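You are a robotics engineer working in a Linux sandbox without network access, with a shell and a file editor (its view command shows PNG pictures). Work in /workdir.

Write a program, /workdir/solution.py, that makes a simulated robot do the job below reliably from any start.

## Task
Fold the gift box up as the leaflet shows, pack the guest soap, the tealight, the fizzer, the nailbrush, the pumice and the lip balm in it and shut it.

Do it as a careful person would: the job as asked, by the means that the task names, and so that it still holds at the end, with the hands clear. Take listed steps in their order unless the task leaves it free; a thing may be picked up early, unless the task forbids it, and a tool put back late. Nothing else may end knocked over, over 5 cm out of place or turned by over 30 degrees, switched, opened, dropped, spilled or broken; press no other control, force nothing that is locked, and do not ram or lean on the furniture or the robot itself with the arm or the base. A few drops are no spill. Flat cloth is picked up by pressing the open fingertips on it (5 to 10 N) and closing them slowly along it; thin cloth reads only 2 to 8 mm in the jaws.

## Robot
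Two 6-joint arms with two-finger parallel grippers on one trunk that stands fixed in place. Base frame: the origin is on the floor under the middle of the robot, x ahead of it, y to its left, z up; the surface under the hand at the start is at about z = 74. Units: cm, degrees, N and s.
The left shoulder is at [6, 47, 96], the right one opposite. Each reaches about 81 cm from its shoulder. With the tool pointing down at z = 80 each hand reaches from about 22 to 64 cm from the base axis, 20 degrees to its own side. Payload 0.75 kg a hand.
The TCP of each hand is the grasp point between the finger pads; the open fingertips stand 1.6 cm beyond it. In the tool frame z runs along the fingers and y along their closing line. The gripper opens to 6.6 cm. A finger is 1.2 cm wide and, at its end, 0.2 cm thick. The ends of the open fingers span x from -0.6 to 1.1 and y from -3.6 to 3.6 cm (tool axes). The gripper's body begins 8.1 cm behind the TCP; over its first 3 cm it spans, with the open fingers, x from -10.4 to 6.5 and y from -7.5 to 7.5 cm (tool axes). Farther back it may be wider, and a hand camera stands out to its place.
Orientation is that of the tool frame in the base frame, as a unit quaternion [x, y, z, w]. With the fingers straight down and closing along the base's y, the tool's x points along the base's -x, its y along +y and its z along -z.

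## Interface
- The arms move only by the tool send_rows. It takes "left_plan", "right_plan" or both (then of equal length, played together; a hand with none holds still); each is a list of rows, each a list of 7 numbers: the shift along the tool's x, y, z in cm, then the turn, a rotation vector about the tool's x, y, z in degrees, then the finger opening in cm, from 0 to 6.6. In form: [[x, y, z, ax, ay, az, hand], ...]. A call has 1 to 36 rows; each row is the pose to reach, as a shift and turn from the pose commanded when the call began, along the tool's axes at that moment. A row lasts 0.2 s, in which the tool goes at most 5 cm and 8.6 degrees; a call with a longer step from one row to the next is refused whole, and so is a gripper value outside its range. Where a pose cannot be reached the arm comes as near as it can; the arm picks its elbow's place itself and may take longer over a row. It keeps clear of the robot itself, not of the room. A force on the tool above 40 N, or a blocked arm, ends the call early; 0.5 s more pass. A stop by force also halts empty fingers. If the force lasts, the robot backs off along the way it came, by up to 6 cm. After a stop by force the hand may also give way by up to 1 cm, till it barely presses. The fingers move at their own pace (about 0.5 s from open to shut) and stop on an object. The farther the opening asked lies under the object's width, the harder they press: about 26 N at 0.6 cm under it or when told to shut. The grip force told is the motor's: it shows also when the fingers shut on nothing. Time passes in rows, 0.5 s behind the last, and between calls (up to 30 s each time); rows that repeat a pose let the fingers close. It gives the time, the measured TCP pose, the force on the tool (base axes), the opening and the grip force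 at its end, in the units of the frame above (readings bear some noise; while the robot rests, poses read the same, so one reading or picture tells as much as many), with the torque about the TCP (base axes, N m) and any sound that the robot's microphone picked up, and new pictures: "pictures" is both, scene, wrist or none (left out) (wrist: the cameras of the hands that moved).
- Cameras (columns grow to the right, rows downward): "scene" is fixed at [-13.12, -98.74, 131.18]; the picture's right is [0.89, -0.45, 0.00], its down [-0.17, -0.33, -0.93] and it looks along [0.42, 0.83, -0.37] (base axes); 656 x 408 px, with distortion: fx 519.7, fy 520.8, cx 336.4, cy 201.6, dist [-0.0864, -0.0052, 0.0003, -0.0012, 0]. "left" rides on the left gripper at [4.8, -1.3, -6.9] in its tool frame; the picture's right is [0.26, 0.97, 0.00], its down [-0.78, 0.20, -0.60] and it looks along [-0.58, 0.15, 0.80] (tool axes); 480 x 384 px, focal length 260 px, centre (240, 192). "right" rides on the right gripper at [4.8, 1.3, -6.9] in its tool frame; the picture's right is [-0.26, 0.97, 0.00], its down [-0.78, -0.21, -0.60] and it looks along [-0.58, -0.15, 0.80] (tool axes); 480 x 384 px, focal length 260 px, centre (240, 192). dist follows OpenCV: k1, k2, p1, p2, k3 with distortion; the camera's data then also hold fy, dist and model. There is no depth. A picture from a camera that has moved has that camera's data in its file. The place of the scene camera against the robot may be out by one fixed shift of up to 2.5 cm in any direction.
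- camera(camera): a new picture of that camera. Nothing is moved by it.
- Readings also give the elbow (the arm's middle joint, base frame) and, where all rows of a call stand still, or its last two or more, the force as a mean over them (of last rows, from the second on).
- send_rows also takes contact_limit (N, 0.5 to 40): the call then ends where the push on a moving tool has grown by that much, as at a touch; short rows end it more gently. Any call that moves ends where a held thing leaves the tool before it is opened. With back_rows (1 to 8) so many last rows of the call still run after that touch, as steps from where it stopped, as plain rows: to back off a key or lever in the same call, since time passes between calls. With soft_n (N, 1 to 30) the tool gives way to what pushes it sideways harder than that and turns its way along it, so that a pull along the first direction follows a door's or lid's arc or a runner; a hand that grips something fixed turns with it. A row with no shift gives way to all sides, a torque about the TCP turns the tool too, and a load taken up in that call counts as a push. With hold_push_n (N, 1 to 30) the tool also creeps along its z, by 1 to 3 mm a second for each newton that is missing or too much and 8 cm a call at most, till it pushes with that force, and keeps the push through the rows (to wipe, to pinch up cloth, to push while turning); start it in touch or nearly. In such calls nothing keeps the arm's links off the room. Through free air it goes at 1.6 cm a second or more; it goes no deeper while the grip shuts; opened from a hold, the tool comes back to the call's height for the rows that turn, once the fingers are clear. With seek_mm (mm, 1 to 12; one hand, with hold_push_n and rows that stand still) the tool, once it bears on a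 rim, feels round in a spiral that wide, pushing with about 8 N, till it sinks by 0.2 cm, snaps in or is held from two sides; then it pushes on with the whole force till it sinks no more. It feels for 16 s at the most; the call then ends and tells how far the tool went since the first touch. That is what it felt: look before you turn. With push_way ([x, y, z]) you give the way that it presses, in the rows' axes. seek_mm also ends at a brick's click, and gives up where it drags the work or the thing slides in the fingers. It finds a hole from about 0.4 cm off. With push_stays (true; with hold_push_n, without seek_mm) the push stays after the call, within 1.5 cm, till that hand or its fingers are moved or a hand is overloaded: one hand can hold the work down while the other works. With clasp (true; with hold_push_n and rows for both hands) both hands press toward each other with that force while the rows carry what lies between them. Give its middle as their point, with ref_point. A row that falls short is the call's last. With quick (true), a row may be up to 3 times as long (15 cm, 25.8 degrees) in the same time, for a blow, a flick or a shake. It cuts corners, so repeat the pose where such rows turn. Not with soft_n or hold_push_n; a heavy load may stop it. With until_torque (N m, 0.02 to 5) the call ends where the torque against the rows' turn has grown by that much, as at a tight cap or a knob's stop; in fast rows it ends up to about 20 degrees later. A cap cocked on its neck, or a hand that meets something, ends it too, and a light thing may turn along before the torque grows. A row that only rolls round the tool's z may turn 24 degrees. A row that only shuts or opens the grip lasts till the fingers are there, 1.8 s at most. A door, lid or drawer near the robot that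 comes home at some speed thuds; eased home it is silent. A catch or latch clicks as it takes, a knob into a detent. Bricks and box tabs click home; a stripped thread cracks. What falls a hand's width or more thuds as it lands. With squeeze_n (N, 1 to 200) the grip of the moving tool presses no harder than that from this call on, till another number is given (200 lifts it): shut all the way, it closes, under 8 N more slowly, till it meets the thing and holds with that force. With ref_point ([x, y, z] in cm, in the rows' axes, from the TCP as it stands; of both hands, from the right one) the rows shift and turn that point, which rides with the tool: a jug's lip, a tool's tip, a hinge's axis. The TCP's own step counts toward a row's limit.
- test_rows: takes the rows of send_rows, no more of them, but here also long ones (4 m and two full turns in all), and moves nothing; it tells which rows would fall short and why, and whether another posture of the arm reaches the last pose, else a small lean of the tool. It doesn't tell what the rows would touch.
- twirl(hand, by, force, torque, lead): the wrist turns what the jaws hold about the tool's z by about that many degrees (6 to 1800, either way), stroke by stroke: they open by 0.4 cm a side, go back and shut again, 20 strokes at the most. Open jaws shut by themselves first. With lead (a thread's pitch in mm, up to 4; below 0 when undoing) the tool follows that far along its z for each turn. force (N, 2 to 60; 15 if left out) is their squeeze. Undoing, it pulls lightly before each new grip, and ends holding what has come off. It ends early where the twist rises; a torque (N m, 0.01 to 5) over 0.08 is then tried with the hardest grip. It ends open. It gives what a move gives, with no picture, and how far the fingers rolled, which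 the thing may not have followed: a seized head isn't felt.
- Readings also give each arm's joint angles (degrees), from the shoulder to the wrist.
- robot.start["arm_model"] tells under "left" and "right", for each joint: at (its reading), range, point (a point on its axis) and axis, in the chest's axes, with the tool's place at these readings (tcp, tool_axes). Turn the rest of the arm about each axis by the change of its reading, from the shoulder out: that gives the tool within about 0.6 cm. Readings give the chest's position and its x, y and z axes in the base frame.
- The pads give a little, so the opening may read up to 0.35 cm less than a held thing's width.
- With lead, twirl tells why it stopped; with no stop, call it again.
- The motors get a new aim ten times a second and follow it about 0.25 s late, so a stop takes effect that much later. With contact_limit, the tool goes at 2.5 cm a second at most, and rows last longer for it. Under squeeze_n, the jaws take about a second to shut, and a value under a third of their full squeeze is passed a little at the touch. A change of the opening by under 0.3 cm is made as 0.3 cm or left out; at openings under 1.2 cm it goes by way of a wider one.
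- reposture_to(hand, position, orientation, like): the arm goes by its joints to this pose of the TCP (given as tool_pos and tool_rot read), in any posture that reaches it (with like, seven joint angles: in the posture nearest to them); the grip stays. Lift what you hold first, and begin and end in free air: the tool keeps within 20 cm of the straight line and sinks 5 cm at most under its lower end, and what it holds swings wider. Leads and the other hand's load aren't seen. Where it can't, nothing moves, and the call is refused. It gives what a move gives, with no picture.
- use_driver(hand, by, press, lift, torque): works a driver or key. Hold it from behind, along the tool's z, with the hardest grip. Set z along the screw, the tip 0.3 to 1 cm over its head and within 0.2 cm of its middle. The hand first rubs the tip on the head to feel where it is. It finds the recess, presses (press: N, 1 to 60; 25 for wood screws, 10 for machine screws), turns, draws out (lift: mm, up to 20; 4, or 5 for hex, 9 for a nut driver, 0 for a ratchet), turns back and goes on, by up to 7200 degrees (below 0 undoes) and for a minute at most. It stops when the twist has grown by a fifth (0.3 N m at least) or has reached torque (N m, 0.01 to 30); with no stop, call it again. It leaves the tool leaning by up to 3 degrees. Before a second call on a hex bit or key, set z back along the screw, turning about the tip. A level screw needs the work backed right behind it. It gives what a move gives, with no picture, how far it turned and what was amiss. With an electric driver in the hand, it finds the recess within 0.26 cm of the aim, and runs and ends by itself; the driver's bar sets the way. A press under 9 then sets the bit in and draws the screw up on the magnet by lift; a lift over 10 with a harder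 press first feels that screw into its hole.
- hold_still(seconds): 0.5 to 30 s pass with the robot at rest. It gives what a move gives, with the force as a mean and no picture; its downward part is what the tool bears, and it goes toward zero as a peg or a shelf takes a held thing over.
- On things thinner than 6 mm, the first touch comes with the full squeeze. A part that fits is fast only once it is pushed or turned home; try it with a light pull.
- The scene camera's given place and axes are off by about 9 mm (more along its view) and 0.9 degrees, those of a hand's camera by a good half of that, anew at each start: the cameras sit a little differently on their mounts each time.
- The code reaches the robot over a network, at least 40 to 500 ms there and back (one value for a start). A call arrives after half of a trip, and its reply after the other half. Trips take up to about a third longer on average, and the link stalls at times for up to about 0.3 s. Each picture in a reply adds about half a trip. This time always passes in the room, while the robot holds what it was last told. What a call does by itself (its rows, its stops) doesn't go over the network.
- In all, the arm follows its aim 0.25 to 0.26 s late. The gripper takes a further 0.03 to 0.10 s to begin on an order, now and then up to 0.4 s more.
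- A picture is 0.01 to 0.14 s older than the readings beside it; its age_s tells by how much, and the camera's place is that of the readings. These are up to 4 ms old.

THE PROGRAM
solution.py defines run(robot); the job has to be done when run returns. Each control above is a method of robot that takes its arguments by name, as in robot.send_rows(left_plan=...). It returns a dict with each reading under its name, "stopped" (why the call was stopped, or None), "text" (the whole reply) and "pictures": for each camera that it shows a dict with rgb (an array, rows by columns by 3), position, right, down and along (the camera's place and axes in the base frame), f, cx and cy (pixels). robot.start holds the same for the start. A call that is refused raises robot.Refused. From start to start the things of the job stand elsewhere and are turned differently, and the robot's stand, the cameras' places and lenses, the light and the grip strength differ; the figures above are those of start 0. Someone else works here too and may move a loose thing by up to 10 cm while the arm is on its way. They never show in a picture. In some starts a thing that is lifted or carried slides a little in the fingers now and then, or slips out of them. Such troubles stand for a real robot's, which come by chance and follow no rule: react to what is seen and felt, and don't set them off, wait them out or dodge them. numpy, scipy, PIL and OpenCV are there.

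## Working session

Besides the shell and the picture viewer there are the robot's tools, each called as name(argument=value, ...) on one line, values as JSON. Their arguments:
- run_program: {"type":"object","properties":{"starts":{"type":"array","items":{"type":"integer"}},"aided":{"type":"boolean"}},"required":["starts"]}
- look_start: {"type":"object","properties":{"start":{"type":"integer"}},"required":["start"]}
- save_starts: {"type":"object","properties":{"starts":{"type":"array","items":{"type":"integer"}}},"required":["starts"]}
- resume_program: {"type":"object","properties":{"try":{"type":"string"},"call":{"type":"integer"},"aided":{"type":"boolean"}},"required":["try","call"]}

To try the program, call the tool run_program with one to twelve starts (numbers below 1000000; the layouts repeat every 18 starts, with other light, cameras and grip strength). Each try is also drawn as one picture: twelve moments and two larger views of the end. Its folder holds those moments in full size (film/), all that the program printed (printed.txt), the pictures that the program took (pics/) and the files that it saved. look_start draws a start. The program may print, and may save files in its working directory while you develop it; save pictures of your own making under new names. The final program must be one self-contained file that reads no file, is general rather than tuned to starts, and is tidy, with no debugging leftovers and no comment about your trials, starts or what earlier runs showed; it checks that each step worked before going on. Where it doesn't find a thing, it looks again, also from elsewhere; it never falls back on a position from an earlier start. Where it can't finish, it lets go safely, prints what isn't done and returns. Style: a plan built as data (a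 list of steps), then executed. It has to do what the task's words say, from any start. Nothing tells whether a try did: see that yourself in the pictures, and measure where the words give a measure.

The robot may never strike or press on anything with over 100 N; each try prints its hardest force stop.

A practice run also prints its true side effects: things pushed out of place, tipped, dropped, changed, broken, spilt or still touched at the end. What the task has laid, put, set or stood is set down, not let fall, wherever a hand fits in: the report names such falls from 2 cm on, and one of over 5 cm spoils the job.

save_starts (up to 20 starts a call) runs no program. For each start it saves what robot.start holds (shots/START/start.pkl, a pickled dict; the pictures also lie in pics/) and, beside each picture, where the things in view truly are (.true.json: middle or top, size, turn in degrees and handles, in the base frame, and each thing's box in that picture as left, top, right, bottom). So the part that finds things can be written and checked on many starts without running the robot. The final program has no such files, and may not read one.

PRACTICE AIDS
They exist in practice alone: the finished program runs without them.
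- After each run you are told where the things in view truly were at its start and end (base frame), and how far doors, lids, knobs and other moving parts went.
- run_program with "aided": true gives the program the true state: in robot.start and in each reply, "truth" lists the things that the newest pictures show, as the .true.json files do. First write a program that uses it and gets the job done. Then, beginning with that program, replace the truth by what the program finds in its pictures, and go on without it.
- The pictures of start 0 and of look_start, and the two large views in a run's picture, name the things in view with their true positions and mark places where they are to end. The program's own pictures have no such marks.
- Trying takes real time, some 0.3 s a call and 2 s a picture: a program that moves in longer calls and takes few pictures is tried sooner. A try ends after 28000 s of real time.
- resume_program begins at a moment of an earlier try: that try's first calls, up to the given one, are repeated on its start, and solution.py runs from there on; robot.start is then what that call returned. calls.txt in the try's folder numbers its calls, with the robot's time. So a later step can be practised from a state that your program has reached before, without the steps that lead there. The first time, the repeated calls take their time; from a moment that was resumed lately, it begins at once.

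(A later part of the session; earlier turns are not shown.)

```bash
cd /workdir && cat src/a_geom.py src/b_arm.py src/c_hands.py src/d_box.py
```

```text
from contextlib import suppress
from functools import cache, cached_property
from itertools import product, zip_longest
from typing import Callable, NamedTuple

import numpy as np
import cv2
from scipy.ndimage import map_coordinates, median_filter
from scipy.spatial.distance import cdist
from scipy.spatial.transform import Rotation

TABLE = 74.0
UP = np.array([0.0, 0.0, 1.0])


class Failed(Exception):
    """A step could not be done."""


# ---------------------------------------------------------------- geometry

def vec(*parts):
    return np.array(parts, float)


def unit(v):
    v = np.asarray(v, float)
    return v / np.linalg.norm(v)


def cos(angle):
    return np.cos(np.radians(angle))


def sin(angle):
    return np.sin(np.radians(angle))


def heading(v):
    return float(np.degrees(np.arctan2(v[1], v[0])))


def wrap(angle):
    return (angle + 180.0) % 360.0 - 180.0


def rot_x(a):
    c, s = cos(a), sin(a)
    return np.array([[1, 0, 0], [0, c, -s], [0, s, c]])


def rot_y(a):
    c, s = cos(a), sin(a)
    return np.array([[c, 0, s], [0, 1, 0], [-s, 0, c]])


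def rot_z(a):
    c, s = cos(a), sin(a)
    return np.array([[c, -s, 0], [s, c, 0], [0, 0, 1]])


def turn(v):
    """The matrix of a rotation vector in degrees."""
    x, y, z = v
    angle = (x * x + y * y + z * z) ** 0.5
    if angle < 1e-9:
        return np.eye(3)
    k = np.array([[0, -z, y], [z, 0, -x], [-y, x, 0]]) / angle
    return np.eye(3) + sin(angle) * k + (1 - cos(angle)) * (k @ k)


def turn_vector(rot):
    return Rotation.from_matrix(rot).as_rotvec(degrees=True)


def tool_axes(along, back):
    """The tool's axes from the way its fingers point and the side that its camera is on."""
    z = unit(along)
    x = unit(back - z * (back @ z))
    return np.column_stack([x, np.cross(z, x), z])


def leaning(azimuth, lean, roll):
    """Fingers that point down but for a lean toward an azimuth; at no roll the camera is under them."""
    return rot_z(azimuth) @ rot_y(180 - lean) @ rot_z(roll)


def solve(residuals, guess, mean, spread, noise, reach, rounds=3):
    """Gauss-Newton with a prior, in which residuals beyond reach count less. Gives values and covariance."""
    x = np.array(guess, float)
    for _ in range(rounds):
        r = residuals(x)
        jac = np.column_stack([(residuals(x + step) - r) / 1e-3 for step in np.diag(spread * 1e-3)])
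        weight = 1 / (1 + (r / reach) ** 2) / noise ** 2
        normal = jac.T @ (jac * weight[:, None]) + np.eye(len(x))
        x = x - spread * np.linalg.solve(normal, jac.T @ (weight * r) + (x - mean) / spread)
    return x, np.linalg.inv(normal) * np.outer(spread, spread)


# ---------------------------------------------------------------- the arms

UPPER_ARM = vec(6, 0, 30)
FOREARM = 30.0
WRIST_TO_TCP = 20.0
TIP = vec(0.4, 0, 1.6)
WIDE_OPEN = 6.6
JOINT_RANGE = np.array([[-170, 170], [-100, 68], [19, 172], [-168, 168], [10, 120], [-168, 168]])
JOINT_FRICTION = vec(0.27, 0.74, 0.48, 0.25, 0.13, 0.35)
JOINT_SAG = vec(0, 1.6, 0.53, 0.48, 0.3, 0)
JOINT_GIVE = vec(0.85, 0.25, 0.15, 0.5, 0.25, 1.0)
# Joint offsets, shift and tilt of the shoulder, shift and turn of the camera on its mount.
CALIBRATION_SPREAD = vec(1.5, 1.5, 1.5, 4, 3, 4, 0.8, 0.8, 0.8, 0.5, 0.5, 0.5, 0.5, 0.6, 0.4, 0.4, 0.4)


class Arm:
    """An arm's kinematics, its calibration and what it was last told. Poses are those of the fingertips."""

    def __init__(self, name, reply):
        self.name = name
        self.sign = 1 if name == "right" else -1
        self.shoulder = vec(6, -47 * self.sign, 96)
        self.calibration = np.zeros(len(CALIBRATION_SPREAD))
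        self.opening = WIDE_OPEN
        self.steady = False
        self.read(reply)
        self.take_up()

    def read(self, reply):
        self.joints = np.array(reply[self.name + "_joint angles"], float)[[0, 1, 3, 4, 5, 6]]
        self.gap = float(reply[self.name + "_opening"])
        self.force = np.array(reply[self.name + "_wrist_force"], float)

    def take_up(self):
        """Go on from the readings, where the command is not known."""
        self.aim = self.joints.copy()
        self.drag = np.zeros(6)
        self.command = self.nominal(self.joints - self.sag(self.joints))[:2]
        self.known = False

    def nominal(self, q):
        """TCP, tool axes, elbow and wrist of the ideal arm."""
        upper = rot_z(self.sign * q[0]) @ rot_y(q[1])
        elbow = self.shoulder + upper @ UPPER_ARM
        fore = upper @ rot_y(q[2])
        wrist = elbow + FOREARM * fore[:, 2]
        rot = fore @ rot_z(self.sign * q[3]) @ rot_y(q[4]) @ rot_z(self.sign * q[5])
        return wrist + WRIST_TO_TCP * rot[:, 2], rot, elbow, wrist

    def pose(self, q=None, calibration=None):
        """Where the fingertips truly are at these readings."""
        c = self.calibration if calibration is None else calibration
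        tcp, rot, _, _ = self.nominal((self.joints if q is None else q) + c[:6])
        tilt = turn((c[9], c[10], 0))
        return self.shoulder + c[6:9] + tilt @ (tcp + rot @ TIP - self.shoulder), tilt @ rot

    @property
    def goal(self):
        return self.pose(self.aim)

    def mount(self, calibration=None):
        """The camera's place and axes, from the fingertips."""
        c = self.calibration if calibration is None else calibration
        s = self.sign
        axes = np.array([[-0.2565 * s, -0.775, -0.5775], [0.9665, -0.2058 * s, -0.1531 * s], [0, -0.5975, 0.8019]])
        return vec(4.8, 1.3 * s, -6.9) - TIP + c[11:14], turn(c[14:17]) @ axes

    def camera(self, q, calibration=None):
        tip, rot = self.pose(q, calibration)
        place, axes = self.mount(calibration)
        return tip + rot @ place, rot @ axes

    def reach(self, tips, rots):
        """The readings at which the fingertips have these poses, and how far inside its range each lies."""
        c = self.calibration
        tilt = turn((c[9], c[10], 0))
        rots = tilt.T @ np.asarray(rots)
        wrist = (np.asarray(tips) - self.shoulder - c[6:9]) @ tilt - rots @ (TIP + WRIST_TO_TCP * UP)
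        upper = np.linalg.norm(UPPER_ARM)
        crank = np.arctan2(UPPER_ARM[0], UPPER_ARM[2])
        stretch = (np.sum(wrist ** 2, -1) - upper ** 2 - FOREARM ** 2) / (2 * upper * FOREARM)
        bend = np.arccos(np.clip(stretch, -1, 1))
        azimuth = np.arctan2(wrist[..., 1], wrist[..., 0])
        rise = (np.arctan2(np.hypot(wrist[..., 0], wrist[..., 1]), wrist[..., 2])
                - np.arctan2(FOREARM * np.sin(bend), upper + FOREARM * np.cos(bend)))
        ca, sa, cp, sp = np.cos(azimuth), np.sin(azimuth), np.cos(rise + bend), np.sin(rise + bend)
        fore = np.stack([np.stack([ca * cp, sa * cp, -sp], -1), np.stack([-sa, ca, 0 * ca], -1),
                         np.stack([ca * sp, sa * sp, cp], -1)], -2)
        m = fore @ rots
        q = np.degrees(np.stack([self.sign * azimuth, rise - crank, bend + crank,
                                 self.sign * np.arctan2(m[..., 1, 2], m[..., 0, 2]),
                                 np.arccos(np.clip(m[..., 2, 2], -1, 1)),
                                 self.sign * np.arctan2(m[..., 2, 1], -m[..., 2, 0])], -1)) - c[:6]
        margin = np.minimum(q - JOINT_RANGE[:, 0], JOINT_RANGE[:, 1] - q).min(-1)
        return q, margin - 100 * np.maximum(stretch - 1, 0)

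    def sag(self, q):
        """How far the weight of the arm turns each joint past its command."""
        _, rot, elbow, wrist = self.nominal(q)
        base = rot_z(self.sign * q[0])
        fore = base @ rot_y(q[1] + q[2])
        hand = 9 * rot[:, 2]

        def moment(axis, lever):
            return lever[0] * axis[1] - lever[1] * axis[0]

        beyond_elbow = 1.3 * (wrist - elbow) + 0.9 * hand
        return JOINT_SAG * vec(0, moment(base[:, 1], 2.1 * (elbow - self.shoulder) + beyond_elbow) / 100,
                               moment(base[:, 1], beyond_elbow) / 50,
                               self.sign * moment(fore[:, 2], hand) / 9,
                               moment((fore @ rot_z(self.sign * q[3]))[:, 1], hand) / 9, 0)

    def pressing(self, tip, rot, force):
        """The pose to aim at so that the soft arm bears on what it touches here with this force."""
        q = self.reach(tip, rot)[0]
        return self.pose(q + self.give(q) @ force)

    def give(self, q):
        """How far each joint yields to a newton along each axis at the fingertips."""
        levers = np.array([self.pose(q + step)[0] for step in 0.01 * np.eye(6)]) - self.pose(q)[0]
        return JOINT_GIVE[:, None] * levers / np.radians(0.01) / 100

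    def order(self, q):
        """Aim at these readings: the command makes up for sag and for friction the way each joint turns."""
        if not self.steady:
            self.drag = np.clip(self.drag + (q - self.aim) / (0.3 * JOINT_FRICTION), -1, 1)
        self.aim = q
        self.command = self.nominal(q - self.sag(q) + JOINT_FRICTION * self.drag)[:2]
        return self.command


HAND_CORNERS = np.array([(x, y, z) for x, y in ((-10.8, 2.5), (-10.8, -2.5), (6.1, 2.5), (6.1, -2.5), (-2, 7.5), (2, 7.5),
                                                (-2, -7.5), (2, -7.5)) for z in (-9.7, -13)] + [(0, 3.5, 0), (0, -3.5, 0)])


def between(a, b, count):
    """Poses from just after a up to b, along a straight line."""
    spin = turn_vector(a[1].T @ b[1])
    return [(a[0] + (b[0] - a[0]) * t, a[1] @ turn(spin * t)) for t in np.arange(1, count + 1) / count]


class Hands:
    """Plays paths of both arms as rows and keeps the last reply."""

    def __init__(self, robot):
        self.robot = robot
        self.reply = robot.start
        self.clicks = 0
        self.left, self.right = self.arms = [Arm(name, robot.start) for name in ("left", "right")]

    def other(self, arm):
        return self.left if arm is self.right else self.right

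    def take(self, reply):
        self.reply = reply
        self.clicks += reply["text"].count("click")
        for arm in self.arms:
            arm.read(reply)

    def anchor(self, arm):
        """Make the arm's command known by giving it outright; the hand has to be in free air."""
        if arm.known:
            return
        tcp, rot = arm.order(arm.aim)
        like = np.insert(arm.aim, 2, 0)
        self.take(self.robot.reposture_to(hand=arm.name, position=tcp.tolist(), like=like.tolist(),
                                          orientation=Rotation.from_matrix(rot).as_quat().tolist()))
        arm.known = True

    def line(self, arm, poses, speed, start=None):
        """Rows (readings, opening) through poses (tip, axes[, opening]) at a speed in cm a second."""
        rows = []
        last, opening = (arm.goal, arm.opening) if start is None else (arm.pose(start[0]), start[1])
        for pose in poses:
            count = int(np.ceil(max(np.linalg.norm(pose[0] - last[0]) / min(0.2 * speed, 2.5),
                                    np.linalg.norm(turn_vector(last[1].T @ pose[1])) / 5, 1) - 1e-6))
            steps = between(last, pose, count)
            q, margin = arm.reach([s[0] for s in steps], [s[1] for s in steps])
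            if margin.min() < -4:
                raise Failed("the %s arm can't reach %s" % (arm.name, np.round(pose[0], 1)))
            openings = np.linspace(opening, pose[2] if len(pose) > 2 else opening, count + 1)[1:]
            rows += zip(q, openings)
            last, opening = pose, openings[-1]
        return rows

    def swing(self, arm, q, opening, start=None, above=TABLE + 7):
        """Rows that take the joints evenly to these readings, with the shoulder raised to stay above a height."""
        begin = arm.aim if start is None else start[0]

        def lowest(joints):
            tip, rot = arm.pose(joints)
            return tip[2] + (HAND_CORNERS @ rot[2]).min()

        def course(t, lift):
            return begin + (q - begin) * t - vec(0, lift * np.sin(np.pi * t), 0, 0, 0, 0)

        times = np.linspace(0, 1, 9)
        above = min(above, lowest(begin), lowest(q)) - 0.1
        lift = next((k for k in range(0, 30, 2) if all(lowest(course(t, k)) > above for t in times)), 30)
        poses = [arm.nominal(course(t, lift))[:2] for t in times]
        pace = max(max(np.linalg.norm(b[0] - a[0]) / 4.5, np.linalg.norm(turn_vector(a[1].T @ b[1])) / 13)
                   for a, b in zip(poses, poses[1:]))
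        count = int(np.ceil(max(8 * pace, np.abs(q - begin).max() / 14, 1)))
        return [(course(t, lift), opening) for t in np.arange(1, count + 1) / count]

    def follow(self, arm, course, opening):
        """Rows along a course of joint readings, as few as the pace allows."""
        poses = [arm.nominal(q)[:2] for q in course]
        pace = max(max(np.linalg.norm(b[0] - a[0]) / 4.5, np.linalg.norm(turn_vector(a[1].T @ b[1])) / 13)
                   for a, b in zip(poses, poses[1:]))
        count = int(np.ceil(max((len(course) - 1) * pace, np.abs(course[-1] - course[0]).max() / 14, 1)))
        times, known = np.arange(1, count + 1) / count, np.linspace(0, 1, len(course))
        return [(np.array([np.interp(t, known, joint) for joint in np.transpose(course)]), opening) for t in times]

    def play(self, plans, rest=0, **options):
        """Play the rows of one or both arms together; rest adds still rows. Says whether all were played."""
        plans = {arm: rows for arm, rows in plans.items() if rows}
        if not plans:
            return True
        length = max(map(len, plans.values())) + rest
        plans = {arm: rows + rows[-1:] * (length - len(rows)) for arm, rows in plans.items()}
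        pictures = options.pop("pictures", None)
        for first in range(0, length, 36):
            call = dict(options)
            if pictures and first + 36 >= length:
                call["pictures"] = pictures
            for arm, rows in plans.items():
                last = tcp, rot = arm.command
                call[arm.name + "_plan"] = plan = []
                for q, opening in rows[first:first + 36]:
                    now = arm.order(q)
                    if (np.linalg.norm(now[0] - last[0]) > 4.9
                            or np.linalg.norm(turn_vector(last[1].T @ now[1])) > 8.4):
                        call["quick"] = True
                    plan.append([*map(float, rot.T @ (now[0] - tcp)), *map(float, turn_vector(rot.T @ now[1])),
                                 float(np.clip(opening, 0, WIDE_OPEN))])
                    last, arm.opening = now, opening
            self.take(self.robot.send_rows(**call))
            if self.reply["stopped"] or "out of reach" in self.reply["text"]:
                for arm in self.arms if self.reply["stopped"] else plans:
                    arm.take_up()
                return False
        return True

    def move(self, arm, poses, speed=8.0, **options):
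        return self.play({arm: self.line(arm, poses, speed)}, **options)

    def view(self, arm):
        """What the arm's camera sees now."""
        picture = self.reply.get("pictures", {}).get(arm.name)
        if picture is None:
            picture = self.robot.camera(camera=arm.name)["pictures"][arm.name]
        return View(picture, arm)



# ---------------------------------------------------------------- the box

CARD = 0.3


class Panel:
    """A piece of the flat blank in the box's own axes, x across the box and y toward the lid.
    The first two corners are the ends of the crease that joins it to its parent."""

    def __init__(self, parent, *corners):
        self.parent = parent
        self.corners = np.array([(x, y, CARD / 2) for x, y in corners])
        self.crease = self.corners[:2].mean(0)
        along = np.abs(unit(self.corners[1] - self.corners[0]))
        out = unit((self.corners[2] - self.crease) * (1 - along))
        self.axes = np.column_stack([out, along, UP])
        self.length, self.half, _ = ((self.corners - self.crease) @ self.axes).max(0)

    def edges(self):
        """The ends of each edge and the way out of the panel there."""
        for a, b in zip(self.corners, np.roll(self.corners, -1, 0)):
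            normal = unit(np.cross(b - a, UP))
            yield a, b, normal * np.sign(normal @ (a - self.corners.mean(0)))


def whole(parent, *corners):
    """A panel across the box's middle, from its corners on one side."""
    first, *others = corners
    return Panel(parent, (-first[0], first[1]), *corners, *((-x, y) for x, y in reversed(others)))


def pair(name, parent, *corners):
    """A panel on each side of the box, from its corners on the right."""
    return {side + " " + name: Panel(parent.replace("its", side), *((sign * x, y) for x, y in corners))
            for side, sign in (("right", 1), ("left", -1))}


PANELS = {"base": whole(None, (9.15, -7.4), (9.15, 7.42)),
          "front wall": whole("base", (9.15, -7.4), (9.15, -12.11)),
          "wall top": whole("front wall", (8.82, -12.11), (8.8, -12.77)),
          "inner wall": whole("wall top", (8.8, -12.77), (8.64, -17.4)),
          **pair("tab", "inner wall", (3.4, -17.4), (6.4, -17.4), (6.4, -17.7), (3.4, -17.7)),
          **pair("side", "base", (9.15, -7.07), (9.15, 7.07), (13.89, 7.07), (13.89, -7.07)),
          **pair("front ear", "its side", (9.35, -7.07), (13.7, -7.07), (13.7, -11), (12.8, -12.99), (9.35, -12.99)),
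          **pair("back ear", "its side", (9.35, 7.07), (13.7, 7.07), (13.7, 10.4), (12.7, 12.35), (9.35, 12.35)),
          "back wall": whole("base", (9.15, 7.42), (9.15, 12.11)),
          "lid": whole("back wall", (8.72, 12.11), (8.72, 25.9)),
          **pair("wing", "lid", (8.72, 12.4), (8.72, 25.22), (12.62, 23.62), (12.62, 16.85), (11.65, 15.03),
                 (10.68, 13.72), (9.6, 12.87)),
          "flap": whole("lid", (8.2, 25.9), (7.12, 29.8))}


def family(panel):
    """A panel and all that hang on it."""
    return [panel] + [name for child in PANELS if PANELS[child].parent == panel for name in family(child)]


def rolled(wall, fold):
    """The angles of the front's three creases, when its inner half is folded so far over."""
    top = min(max(fold / 2, fold - 14), 90)
    return {"front wall": wall, "wall top": top, "inner wall": fold - top}


class Box:
    """Where the box lies (x, y and turn) and how far each crease is bent."""

    def __init__(self, place, angles=None):
        self.place = np.array(place, float)
        self.angles = dict.fromkeys(PANELS, 0.0) | (angles or {})
        self.carried = {"base": (vec(place[0], place[1], TABLE), rot_z(place[2]))}

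    def bent(self, angles):
        return Box(self.place, self.angles | angles)

    def at(self, place):
        return Box(place, self.angles)

    def point(self, x, y, z=0.0):
        return self.carried["base"][0] + self.way(x, y, z)

    def way(self, x, y, z=0.0):
        return self.carried["base"][1] @ (x, y, z)

    def carry(self, name):
        """The shift and turn that take a panel's points on the flat blank to where they are now."""
        if name not in self.carried:
            panel = PANELS[name]
            shift, rot = self.carry(panel.parent)
            bend = turn(self.angles[name] * vec(panel.axes[1, 0], -panel.axes[0, 0], 0))
            self.carried[name] = shift + rot @ (panel.crease - bend @ panel.crease), rot @ bend
        return self.carried[name]

    def frame(self, name):
        """The middle of a panel's crease, and its axes: out from the crease, along it, and off its inner face."""
        shift, rot = self.carry(name)
        return shift + rot @ PANELS[name].crease, rot @ PANELS[name].axes

    def on(self, name, out, along=0.0, off=0.0):
        crease, axes = self.frame(name)
        return crease + axes @ (out, along, off)

    def corners(self, name):
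        shift, rot = self.carry(name)
        return shift + PANELS[name].corners @ rot.T

    def blocks(self, without=()):
        """The panels as blocks: middle, axes and half size."""
        return [(self.on(name, panel.length / 2), self.frame(name)[1], vec(panel.length / 2, panel.half, CARD / 2))
                for name, panel in PANELS.items() if name not in without and "tab" not in name]


# ---------------------------------------------------------------- the hands' shape and what is in their way

ROBOT_BODY = [(vec(0, 0, 76), np.eye(3), vec(19.7, 70, 9)), (vec(0, 0, 100), np.eye(3), vec(12, 35, 40))]


def finger_points(opening):
    """Points on the edges of the fingers, from the middle of the fingertips, and the room that each wants."""
    points = [(x, side * (opening / 2 + y), -d, 0.09 * d - 0.12)
              for side in (1, -1) for d in (0, 0.6, 1.2, 1.9, 2.7, 3.6, 4.6, 5.7, 7)
              for x in (-0.47 - 0.35 * d, 0.47 + 0.21 * d) for y in (0, min(0.26 + 0.41 * d, 2.2))]
    return np.array(points)


def hand_balls(opening):
    """Balls that fill the hand: middle and radius. The first eight are the fingers."""
    fingers = [(-0.07 * d, side * (opening / 2 + 0.6 * r), -d, r) for d, r in ((1, 0.8), (3, 1.4), (5.5, 2), (8, 2.2))
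               for side in (1, -1)]
    rail = [(-0.4, y, -11.2, 2.3) for y in (-5.6, -2.8, 0, 2.8, 5.6)]
    return np.array(fingers + rail + [(-8.4, 0, -11, 3), (-4.5, 0, -12.5, 2.5), (4.4, 0, -9.3, 2.6),
                                      (0, 0, -14.5, 3.7), (0, 0, -18, 3.5), (0, 0, -21.6, 3.5)])


def placed(shape, tips, rots):
    """A shape's points at one or many poses of the fingertips."""
    return np.asarray(tips)[..., None, :] + shape[:, :3] @ np.swapaxes(rots, -1, -2)


def distance(points, blocks):
    """How far each point is from the nearest block."""
    flat = points.reshape(-1, 3)
    nearest = np.full(len(flat), np.inf)
    for middle, axes, half in blocks:
        x, y, z = np.abs(axes.T @ flat.T - (middle @ axes)[:, None]) - half[:, None]
        outside = np.sqrt(np.maximum(x, 0) ** 2 + np.maximum(y, 0) ** 2 + np.maximum(z, 0) ** 2)
        nearest = np.minimum(nearest, outside + np.minimum(np.maximum(np.maximum(x, y), z), 0))
    return nearest.reshape(points.shape[:-1])


def room(tips, rots, opening, blocks, for_fingers=None):
    """The room that the hand has at each pose: that of its fingers beyond what they want, and that of its body."""
    fingers, body = finger_points(opening), hand_balls(opening)[8:]
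    points, balls = placed(fingers, tips, rots), placed(body, tips, rots)
    fine = np.minimum(distance(points, blocks if for_fingers is None else for_fingers), points[..., 2] - TABLE)
    rough = np.minimum(distance(balls, blocks + ROBOT_BODY), balls[..., 2] - TABLE)
    return (fine - fingers[:, 3]).min(-1), (rough - body[:, 3]).min(-1)


def apart(tips, rots, opening, other):
    """The gap between a hand at each pose and the other arm's hand as it stands."""
    mine, theirs = hand_balls(opening), hand_balls(other.opening)
    gaps = cdist(placed(mine, tips, rots).reshape(-1, 3), placed(theirs, *other.pose())) - theirs[:, 3]
    return (gaps.min(1).reshape(len(tips), -1) - mine[:, 3]).min(1)
```

```bash
cd /workdir && cat src/h_stroke.py src/i_folds.py
```

```text
# ---------------------------------------------------------------- strokes: fingertip paths with forces

NONE = np.zeros(3)


class Touch(NamedTuple):
    """A fingertip's place on a path, the box as it is then, the force, the way into what is touched, the opening,
    the hand's turn from that of the stroke, and how far up the finger the card may bear."""
    point: np.ndarray
    box: Box
    force: np.ndarray = NONE
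    into: np.ndarray = -UP
    opening: float = 0.0
    pitch: np.ndarray = np.eye(3)
    span: float = 0.0

    def harder(self, extra):
        return self._replace(force=self.force + extra * unit(self.force))


class Stroke(NamedTuple):
    """A path, the turns of the hand that may do it, the way its working finger faces (none if both work alike),
    the panels it works on, by how much the fingers may be short of room, and the range that each joint wants spare."""
    touches: list
    turns: np.ndarray
    facing: np.ndarray = UP
    panels: tuple = ()
    slack: float = 1e-3
    spare: float = 28.0

    def pose(self, touch, turns):
        """The fingertips' pose at a touch, for one turn of the hand or many."""
        side = -np.sign(turns[..., 1] @ self.facing)[..., None]
        rots = touch.pitch @ turns
        x, y, z = np.moveaxis(touch.into @ rots, -1, 0)
        thick = np.maximum(y * side[..., 0], 0) if touch.opening > 0 else np.abs(y)
        flank = np.maximum(0.21 * x, -0.35 * x) + 0.41 * thick - z
        bulge = 0.47 * np.abs(x) + 0.26 * thick + touch.span * np.maximum(flank, 0)
        return touch.point - side * rots[..., 1] * touch.opening / 2 - touch.into * bulge[..., None], rots


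def ramps(facing, tilts, yaws=(0,), spins=range(-50, 51, 5)):
    """Turns of the hand in which the inner face of a finger looks a level way, tilted up like a ramp."""
    down = [np.array([[0, s, 0], [s, 0, 0], [0, 0, -1]]) for s in (1, -1)]
    return np.array([rot_z(heading(facing) + yaw) @ rot_y(-tilt) @ rot_x(spin) @ hand
                     for tilt in tilts for yaw in yaws for spin in spins for hand in down])


def pointers(leans, toward=(1, 0), spread=180):
    """Turns of the hand in which the fingers lean toward a level way, give or take a spread."""
    return np.array([leaning(heading(toward) + azimuth, lean, roll) for lean in leans
                     for azimuth in np.arange(-spread, spread + 1, 15) for roll in range(-180, 180, 20)])


def swept(stroke, turn_of_hand, arm=None):
    """The balls of a hand along a stroke; with an arm, where it is told to be as it presses."""
    balls = []
    for touch in stroke.touches:
        pose, shape = stroke.pose(touch, turn_of_hand), hand_balls(touch.opening)
        pose = arm.pressing(*pose, touch.force) if arm and touch.force.any() else pose
        balls.append(np.column_stack([placed(shape, *pose), shape[:, 3]]))
    return np.concatenate(balls)


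def rank(arm, stroke, things):
    """The turns of the hand in which an arm can do a stroke, best first, with how good each is (0 to 1)."""
    turns, worth = stroke.turns, np.ones(len(stroke.turns))
    for touch in stroke.touches:
        worth = np.minimum(worth, arm.reach(*stroke.pose(touch, turns))[1] / (0.9 * stroke.spare) - 0.11)
    for touch in stroke.touches:
        turns, worth = turns[worth > 0], worth[worth > 0]
        fine, rough = room(*stroke.pose(touch, turns), touch.opening, touch.box.blocks() + things,
                           touch.box.blocks(stroke.panels) + things)
        worth = np.minimum(worth, np.minimum((fine / stroke.slack + 1) / 2, rough / 2))
    turns, worth = turns[worth > 0], worth[worth > 0]
    order = np.argsort(-worth, kind="stable")
    return turns[order], worth[order]


def cast(arms, work, holds, things):
    """Share a stroke and one of some holds, the earlier the better, out between the arms.
    Gives the worth, the working arm, both hands' turns and the hold."""
    best = 0, None, None, None, None
    for arm, other in (arms, arms[::-1]):
        turns, worth = rank(arm, work, things)
        paths = {}
        for place, hold in enumerate(holds):
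            liking = 0.8 ** place
            if not len(turns) or liking * worth[0] <= best[0]:
                break
            held, held_worth = rank(other, hold, things)
            shape = hand_balls(hold.touches[-1].opening)
            balls = placed(shape, *hold.pose(hold.touches[-1], held))
            for k in np.unique(np.geomspace(1, len(turns), 16).astype(int) - 1):
                if not len(held) or liking * worth[k] <= best[0]:
                    break
                if k not in paths:
                    paths[k] = np.concatenate([swept(work, turns[k]), swept(work, turns[k], arm) - (0, 0, 0, 1.5)])
                gaps = (cdist(balls.reshape(-1, 3), paths[k][:, :3]) - paths[k][:, 3]).min(1).reshape(len(held), -1)
                both = liking * np.minimum(np.minimum(held_worth, worth[k]), (gaps - shape[:, 3]).min(1) / 3)
                if both.max() > best[0]:
                    best = both.max(), arm, turns[k], held[both.argmax()], hold
    return best


# ---------------------------------------------------------------- the strokes that fold the box

def torque(panel, angle, rest=0.0):
    """What a crease resists with at an angle, in N cm; up to where it was bent before, it is a spring."""
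    rest = max(rest, 0.0)
    before = 13 + rest / 0.6
    return (PANELS[panel].half * np.interp(max(angle, before), (13, 90, 160), (3.2, 3.5, 5.6))
            * np.clip((angle - rest) / (before - rest), 0.05, 1))


def bearing(box, point, rise, force, states):
    """The touches of a hold: open fingers above a point shut and press on it, clear of the box in some states."""
    return [Touch(point + rise * UP, box, opening=WIDE_OPEN), Touch(point + rise * UP, box),
            *(Touch(point + 0.7 * UP, state) for state in (*states, box)),
            Touch(point, box, -5 * UP), Touch(point, box, -force * UP)]


def holding(box, x, y, force, states=()):
    """Shut fingers that press the card to the table."""
    return Stroke(bearing(box, box.point(x, y, CARD), 8, force, states), pointers((20, 30, 38)))


def sliding(box, place):
    """Shut fingers press on the middle of the flat blank and draw it over the table."""
    end = box.at(place)
    begin, stop = box.point(0, 5, CARD), end.point(0, 5, CARD)
    pull = 2.5 * unit(stop - begin) - 7 * UP
    return Stroke([*bearing(box, begin, 8, 7, ())[:3], Touch(begin, box, -7 * UP),
                   Touch(begin, box, pull), Touch(stop, end, pull), Touch(stop, end, -7 * UP),
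                   Touch(stop + 0.7 * UP, end), Touch(stop + 7 * UP, end)], pointers((20, 30, 38)))


def carrying(box, side, place):
    """The fingers take a standing side and lead the box over the table."""
    def at(share, opening, out=2.4):
        spin = share * wrap(place[2] - box.place[2])
        state = box.at((*(box.place + share * (place - box.place))[:2], box.place[2] + spin))
        return Touch(state.on(side, 2.4) + (out - 2.4) * UP, state, opening=opening, pitch=rot_z(spin))

    touches = [at(0, WIDE_OPEN, 9), at(0, 3, 8), at(0, 3), *(at(share, 0.01) for share in np.linspace(0, 1, 5)), at(1, 3), at(1, 3, 8)]
    return Stroke(touches, ramps(box.way(1, 0), (0,), spins=range(-40, 41, 5)), NONE, (side,))


def prying(box, panel, along, hinge, push, overhang):
    """A finger slides up to a flat panel's edge, sinks its pad below it, pushes on it, lifts it and lets it down.
    Where the edge hangs over that of the table, the finger sinks without being pressed."""
    length, away = PANELS[panel].length, 1.3
    out = box.bent({hinge: 0, panel: 0}).frame(panel)[1][:, 0]
    edge = box.on(panel, length, along, -CARD / 2) * (1, 1, 0) + TABLE * UP
    lever = (edge - box.frame(hinge)[0]) @ out
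    down, sink = (5, 5) if overhang else (2, 20)
    touches = [Touch(edge + away * out + 6 * UP, box), Touch(edge + away * out + UP, box),
               Touch(edge + away * out, box, -6 * UP), Touch(edge + 0.6 * out, box, -(down + 1) * UP - 4 * out),
               *(Touch(edge, box, -force * UP - push * out) for force in (down, sink, down))]
    for a in (4, 8, 12, 17, 24, 32):
        state = box.bent({hinge: box.angles[hinge] + a})
        point = edge + state.on(panel, length, along) - box.on(panel, length, along)
        touches.append(Touch(point, state, (torque(hinge, a) / lever + 4 - down - push * sin(a)) * UP - push * out,
                             pitch=turn(min(1.5 * a, 15) * np.cross(UP, out))))
    touches += [touches[-1]._replace(force=NONE), Touch(point + (away + 1.2) * out, box),
                Touch(edge + (away + 0.2) * out + 2 * UP, box)]
    touches = [touch._replace(opening=WIDE_OPEN) for touch in touches]
    return Stroke(touches, ramps(-out, (5,)), -out, (panel,))


def bending(box, panel, along, angle):
    """A finger gets under a panel's raised edge, carries it up and over, and goes back."""
    length, begin = PANELS[panel].length, box.angles[panel]
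    out = box.bent({panel: 0}).frame(panel)[1][:, 0]

    def at(a, share=1.0):
        state = box.bent({panel: a})
        normal = state.frame(panel)[1][:, 2]
        if a < 90:
            point = state.on(panel, length, along, -CARD / 2)
            return Touch(point - UP * min(1.5, point[2] - TABLE - 0.1), state, share * torque(panel, a, begin) / length * normal)
        return Touch(state.on(panel, length - 1.5, along, -CARD / 2), state,
                     share * torque(panel, a, begin) / (length - 1.2) * normal, normal)

    under = at(min(begin, 89), 0).point
    start = [Touch(under + 1.5 * out + 6 * UP, box), Touch(under + 1.5 * out, box), Touch(under, box, -5 * out)]
    over = [at(a) for a in (30, 45, 60, 75) if a > begin + 5] + [at(a) for a in np.linspace(90, angle, 5)]
    back = [at(angle - 25, 0.5), at(angle - 50, 0.2), at(angle - 80, 0), at(angle - 100, 0)]
    back.append(back[-1]._replace(point=back[-1].point + 5 * UP))
    touches = [touch._replace(opening=WIDE_OPEN) for touch in start + over + back]
    return Stroke(touches, ramps(-out, (8, 14, 20, 28), (0, -12, 12)), -out, (panel,))


def sweeping(box, ear, angle):
    """Shut fingers push an ear round its upright crease, low and far out so that its side stays, and go back."""
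    side, radius = PANELS[ear].parent, PANELS[ear].length - 1.3

    def at(a, away=0.0, push=1.0):
        state = box.bent({ear: a})
        crease, axes = state.frame(ear)
        point = crease + radius * axes[:, 0] - (CARD / 2 + away) * axes[:, 2]
        return Touch(point - 0.9 * UP, state, push * torque(ear, a, begin) / radius * axes[:, 2], axes[:, 2], span=1.8)

    begin = box.angles[ear]
    first, last = at(begin, 1.5, 0), at(angle - 85, 0.8, 0)
    touches = [at(a) for a in np.linspace(begin + 5, angle, 8)] + [at(angle - 25, 0, 0.5), at(angle - 50, 0, 0), last]
    touches = [first._replace(point=first.point + 6 * UP), first, *touches]
    done = box.bent({ear: 90, side: 90})
    inward, end = done.frame(side)[1][:, 2], np.sign(PANELS[ear].crease[1]) * 6.3
    for along, off, force in ((1.7 * end, 2, 0), (end, 2, 0), (end, CARD / 2, 4), (end, 2, 0)):
        touches.append(Touch(done.on(side, 3.2, along, -off), done, force * inward, inward, span=1.8))
    touches.append(touches[-1]._replace(point=touches[-1].point + 5 * UP))
    return Stroke(touches, pointers((30, 38, 45), -box.bent({ear: 0}).frame(ear)[1][:, 0], 15), UP, (ear, side))


def rolling(box, inward=5.0):
    """One finger raises the front wall and turns the inner wall over, while the other bears inward on the front wall;
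    then they pinch the two together. A wall that is half rolled already is taken between the fingers instead."""
    out = box.way(0, -1)
    under, rest = box.point(0, -17.3, 0.3), box.angles["wall top"] + box.angles["inner wall"]

    def tilted(angle):
        return turn(angle * np.cross(UP, out))

    def round_wall(wall, away, back=0.0):
        now = box.bent({"front wall": wall})
        outer = now.on("front wall", 3, 0, -CARD / 2 - away)
        return Touch(outer + tilted(40) @ (back * UP - WIDE_OPEN * out), now, opening=WIDE_OPEN, pitch=tilted(40))

    if rest > 45:
        begin = box.angles["front wall"]
        touches = [*(round_wall(begin, 0.85, back) for back in (9, 4, 0)),
                   *(round_wall(wall, 0) for wall in np.linspace(begin, 88, 4))]
    else:
        touches = [Touch(under + 1.5 * out + 6 * UP, box, pitch=tilted(40)),
                   Touch(under + 1.5 * out, box, pitch=tilted(40)), Touch(under, box, -2 * out, pitch=tilted(40))]
        for wall, opening in ((25, 0), (40, 1.5), (55, 3.0), (72, 4.5)):
            now = box.bent(rolled(wall, 13))
            touches.append(Touch(now.on("inner wall", 4.63, 0, -CARD / 2) - 1.6 * UP, now,
                                 3.3 * now.frame("inner wall")[1][:, 2], -UP, opening, tilted(40)))
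    for fold, tilt in ((30, 40), (50, 40), (70, 35), (90, 25), (110, 10), (128, 0), (143, 0))[(rest > 45) + (rest > 55):]:
        now = box.bent(rolled(90, fold))
        lever = np.interp(fold, (30, 110, 143), (3.3, 3.4, 4.4))
        normal, point = now.frame("inner wall")[1][:, 2], now.on("inner wall", lever, 0, -CARD / 2)
        force = 24 / lever * normal * torque("inner wall", fold, rest) / torque("inner wall", fold)
        opening = ((box.point(0, -7.55) - point) @ out) / cos(tilt) + np.interp(fold, (30, 50, 110), (2, 1.2, 0))
        if fold > 90:
            force = force * UP - inward * out
        touches.append(Touch(point, now, force, normal, opening, tilted(tilt)))
    for opening, press in ((3.3, 7), (2.5, 2), (1.8, 0), (1.2, 0)):
        touches.append(Touch(box.point(0, opening - 7.55, CARD), now, -press * UP - 4 * out, opening=opening))
    return Stroke(touches, ramps(out, (0,), spins=range(-30, 31, 5)), out, ("front wall", "wall top", "inner wall"))


def astride(box, height, opening, down=0.0, out=0.0, tilt=0.0):
    """The fingers on both sides of the doubled front wall; with a tilt the inner one is the higher."""
    return Touch(box.point(0, opening / 2 - 7.15, height), box, box.way(0, -out, -down), opening=opening,
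                 pitch=turn(box.way(tilt, 0)))


def on_front(box, height, force=0.0):
    """Shut fingers on the front wall's top, or above it."""
    return Touch(box.point(0, -6.85, 5.1 + height), box, -force * UP)


def on_lid(box, wall, lid, reach, force, away=0.0):
    """Shut fingers that press on the lid's outer face."""
    state = box.bent({"back wall": wall, "lid": lid})
    normal = state.frame("lid")[1][:, 2]
    return Touch(state.on("lid", reach, 0, -CARD / 2 - away), state, force * normal, normal)


def on_flap(box, lid, flap, away=0.0):
    """Shut fingers with the flap's end on their back, where it can slide."""
    state, rest, length = box.bent({"back wall": 90, "lid": lid, "flap": flap}), box.angles["flap"], PANELS["flap"].length
    end = state.on("flap", length, 0, -CARD / 2)
    below = min(np.interp(flap, (rest, 100), (0.8, 1.6)), end[2] - TABLE - 5.1)
    return Touch(end + box.way(0, 0.35 * below - away, 0.3 * away - below), state,
                 (not away) * torque("flap", flap, rest) / length * box.way(0, 0.95, 0.3), box.way(0, 1))


def under_lid(box, wall, lid, force, away=0.0):
    """Shut fingers with the lid's end on their back."""
    state = box.bent({"back wall": wall, "lid": lid})
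    point = state.on("lid", PANELS["lid"].length, 0, -CARD / 2) + box.way(0, away - 1, -2.3)
    return Touch(np.maximum(point, (-np.inf, -np.inf, TABLE + 0.1)), state, force * state.frame("lid")[1][:, 2])


def hoisting(box, wing):
    """The fingers take a wing and swing the lid up by it, so that the back wall's crease bends and not the lid's."""
    facing = box.way(1, 0)

    def at(wall, opening, out=2.2, force=0.0):
        state = box.bent({"back wall": wall, "lid": box.angles["lid"] + force})
        axes = state.frame("lid")[1]
        return Touch(state.on(wing, out, 1.2) - facing * opening / 2, state, force * (axes[:, 2] + axes[:, 0]), -UP, opening,
                     turn(0.5 * wall * facing))

    begin = box.angles["back wall"]
    touches = [at(begin, 3, 8), at(begin, 3), at(begin, 0.01)]
    touches += [at(wall, 0.01, force=2.5) for wall in np.linspace(begin + 8, 62, 6)]
    touches += [at(48, 0.01), at(32, 0.01), at(32, 3), at(32, 3, 8)]
    return Stroke(touches, ramps(facing, (0,), spins=range(-35, 36, 5)), facing, (wing,))


def uprighting(box):
    """The way up from where the lid rests: under its end and down its face, till the back wall stands."""
    wall, lid = box.angles["back wall"], box.angles["lid"]
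    first = under_lid(box, wall, lid, 0, 3.5) if wall + lid < 60 else on_lid(box, wall, lid, 11.5, 0, 2)
    touches = [first._replace(point=first.point + box.way(0, 2, 8)), first]
    touches += [under_lid(box, slope - lid - 4, lid + 4, 1.5) for slope in (40, 54) if slope > wall + lid + 4]
    touches += [on_lid(box, slope - lid - 6, lid + 6, reach, force)
                for slope, reach, force in ((68, 11.5, 2), (78, 9, 2.5), (86, 7, 3)) if slope > wall + lid + 6]
    return touches + [on_lid(box, 90, lid + 10, 5, 4), on_lid(box, 90, max(lid + 14, 25), 4.5, 6)]


def raising(box):
    """Shut fingers raise the lid till the back wall stands, and let it sink back."""
    touches = uprighting(box)
    touches += [on_lid(box, 75, 8, 7, 1), on_lid(box, 62, 6, 11.5, 0), under_lid(box, 42, 5, 0, 3)]
    touches.append(touches[-1]._replace(point=touches[-1].point + box.way(0, 2, 8)))
    return Stroke(touches, pointers((46, 52, 58), box.way(0, -1), 30), UP, ("lid", "flap"))


def steadying(box, x, force, states):
    """Shut fingers that press on the front wall's top from outside."""
    return Stroke(bearing(box, box.point(x, -7.25, 5.0), 5, force, states), pointers((32, 38, 44), box.way(0, 1), 45))


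def lowering(box):
    """Shut fingers push the lid from behind till the back wall stands and the lid is half way down."""
    wall, lid = box.angles["back wall"], box.angles["lid"]
    if lid < 25:
        return uprighting(box) + [on_lid(box, 90, angle, reach, force)
                                  for angle, reach, force in ((35, 6, 5), (43, 8, 4), (47, 9.3, 3.5))]
    first, end = on_lid(box, wall, lid, 3, 0, 2), max(lid + 4, 47)
    return [first._replace(point=first.point + box.way(0, 2, 6)), first,
            *(on_lid(box, wall + share * (90 - wall), lid + share * (end - lid), 3, 5 * share)
              for share in np.linspace(0, 1, 5)), on_lid(box, 90, end, 6, 4), on_lid(box, 90, end, 9.3, 3.5)]


def tucking(box, fold):
    """Touches on the lid and on its flap: the flap is folded back so far, and both go down till it is at the wall."""
    begin, rest = box.angles["lid"], box.angles["flap"]
    states = [(begin, flap, 0.5) for flap in np.linspace(rest, fold, 6)[1:]]
    states += [(lid, fold, 0.75) for lid in (60, 65, 70) if lid > begin + 2]
    pairs = []
    for lid, flap, share in states:
        tuck = on_flap(box, lid, flap)
        moment = np.cross(tuck.force, tuck.point - tuck.box.frame("lid")[0]) @ box.way(1, 0)
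        pairs.append((pressing(box, lid, share * (torque("lid", lid) + moment) / 9), tuck))
    return pairs


def leaving(box):
    """Touches on the lid, which goes on down, and of the fingers that draw back from its flap."""
    return [(pressing(box, lid, 8.5), Touch(box.point(0, y, z), box, box.way(0, push), box.way(0, 1)))
            for lid, y, z, push in ((73, -5.2, 5.1, 7), (75, -5.3, 5.1, 7), (76, -5.7, 5.2, 6), (78, -6.1, 5.4, 5),
                                    (80, -6.6, 5.7, 3), (82, -7.4, 6.2, 0), (84, -9, 7.5, 0))]


def pressing(box, lid, force, away=0.0):
    return on_lid(box, 90, lid, 9, force, away)


def patting(box):
    """Shut fingers press the lid home, lightly, so that their tips do not catch in the card."""
    touches = [pressing(box, 93, force, away) for force, away in ((0, 6), (0, 2.5), (3.5, 0), (0, 1), (0, 6))]
    return Stroke(touches, pointers((38, 46, 54)), UP, ("lid", "flap", "back wall"))


def shutting(box):
    touches = lowering(box) + [pressing(box, 60, 8), pressing(box, 77, 8)] + patting(box).touches[2:]
    return Stroke(touches, pointers((46, 52, 58), box.way(0, -1), 30), UP, ("lid", "flap", "back wall"))


def handling(box, point, turns, opening):
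    """The fingers come down on both sides of a point of a floor."""
    return Stroke([Touch(point + rise * UP, box, opening=opening) for rise in (8.5, 3, 0.35)], turns, NONE, (), 0.5, 14)
```

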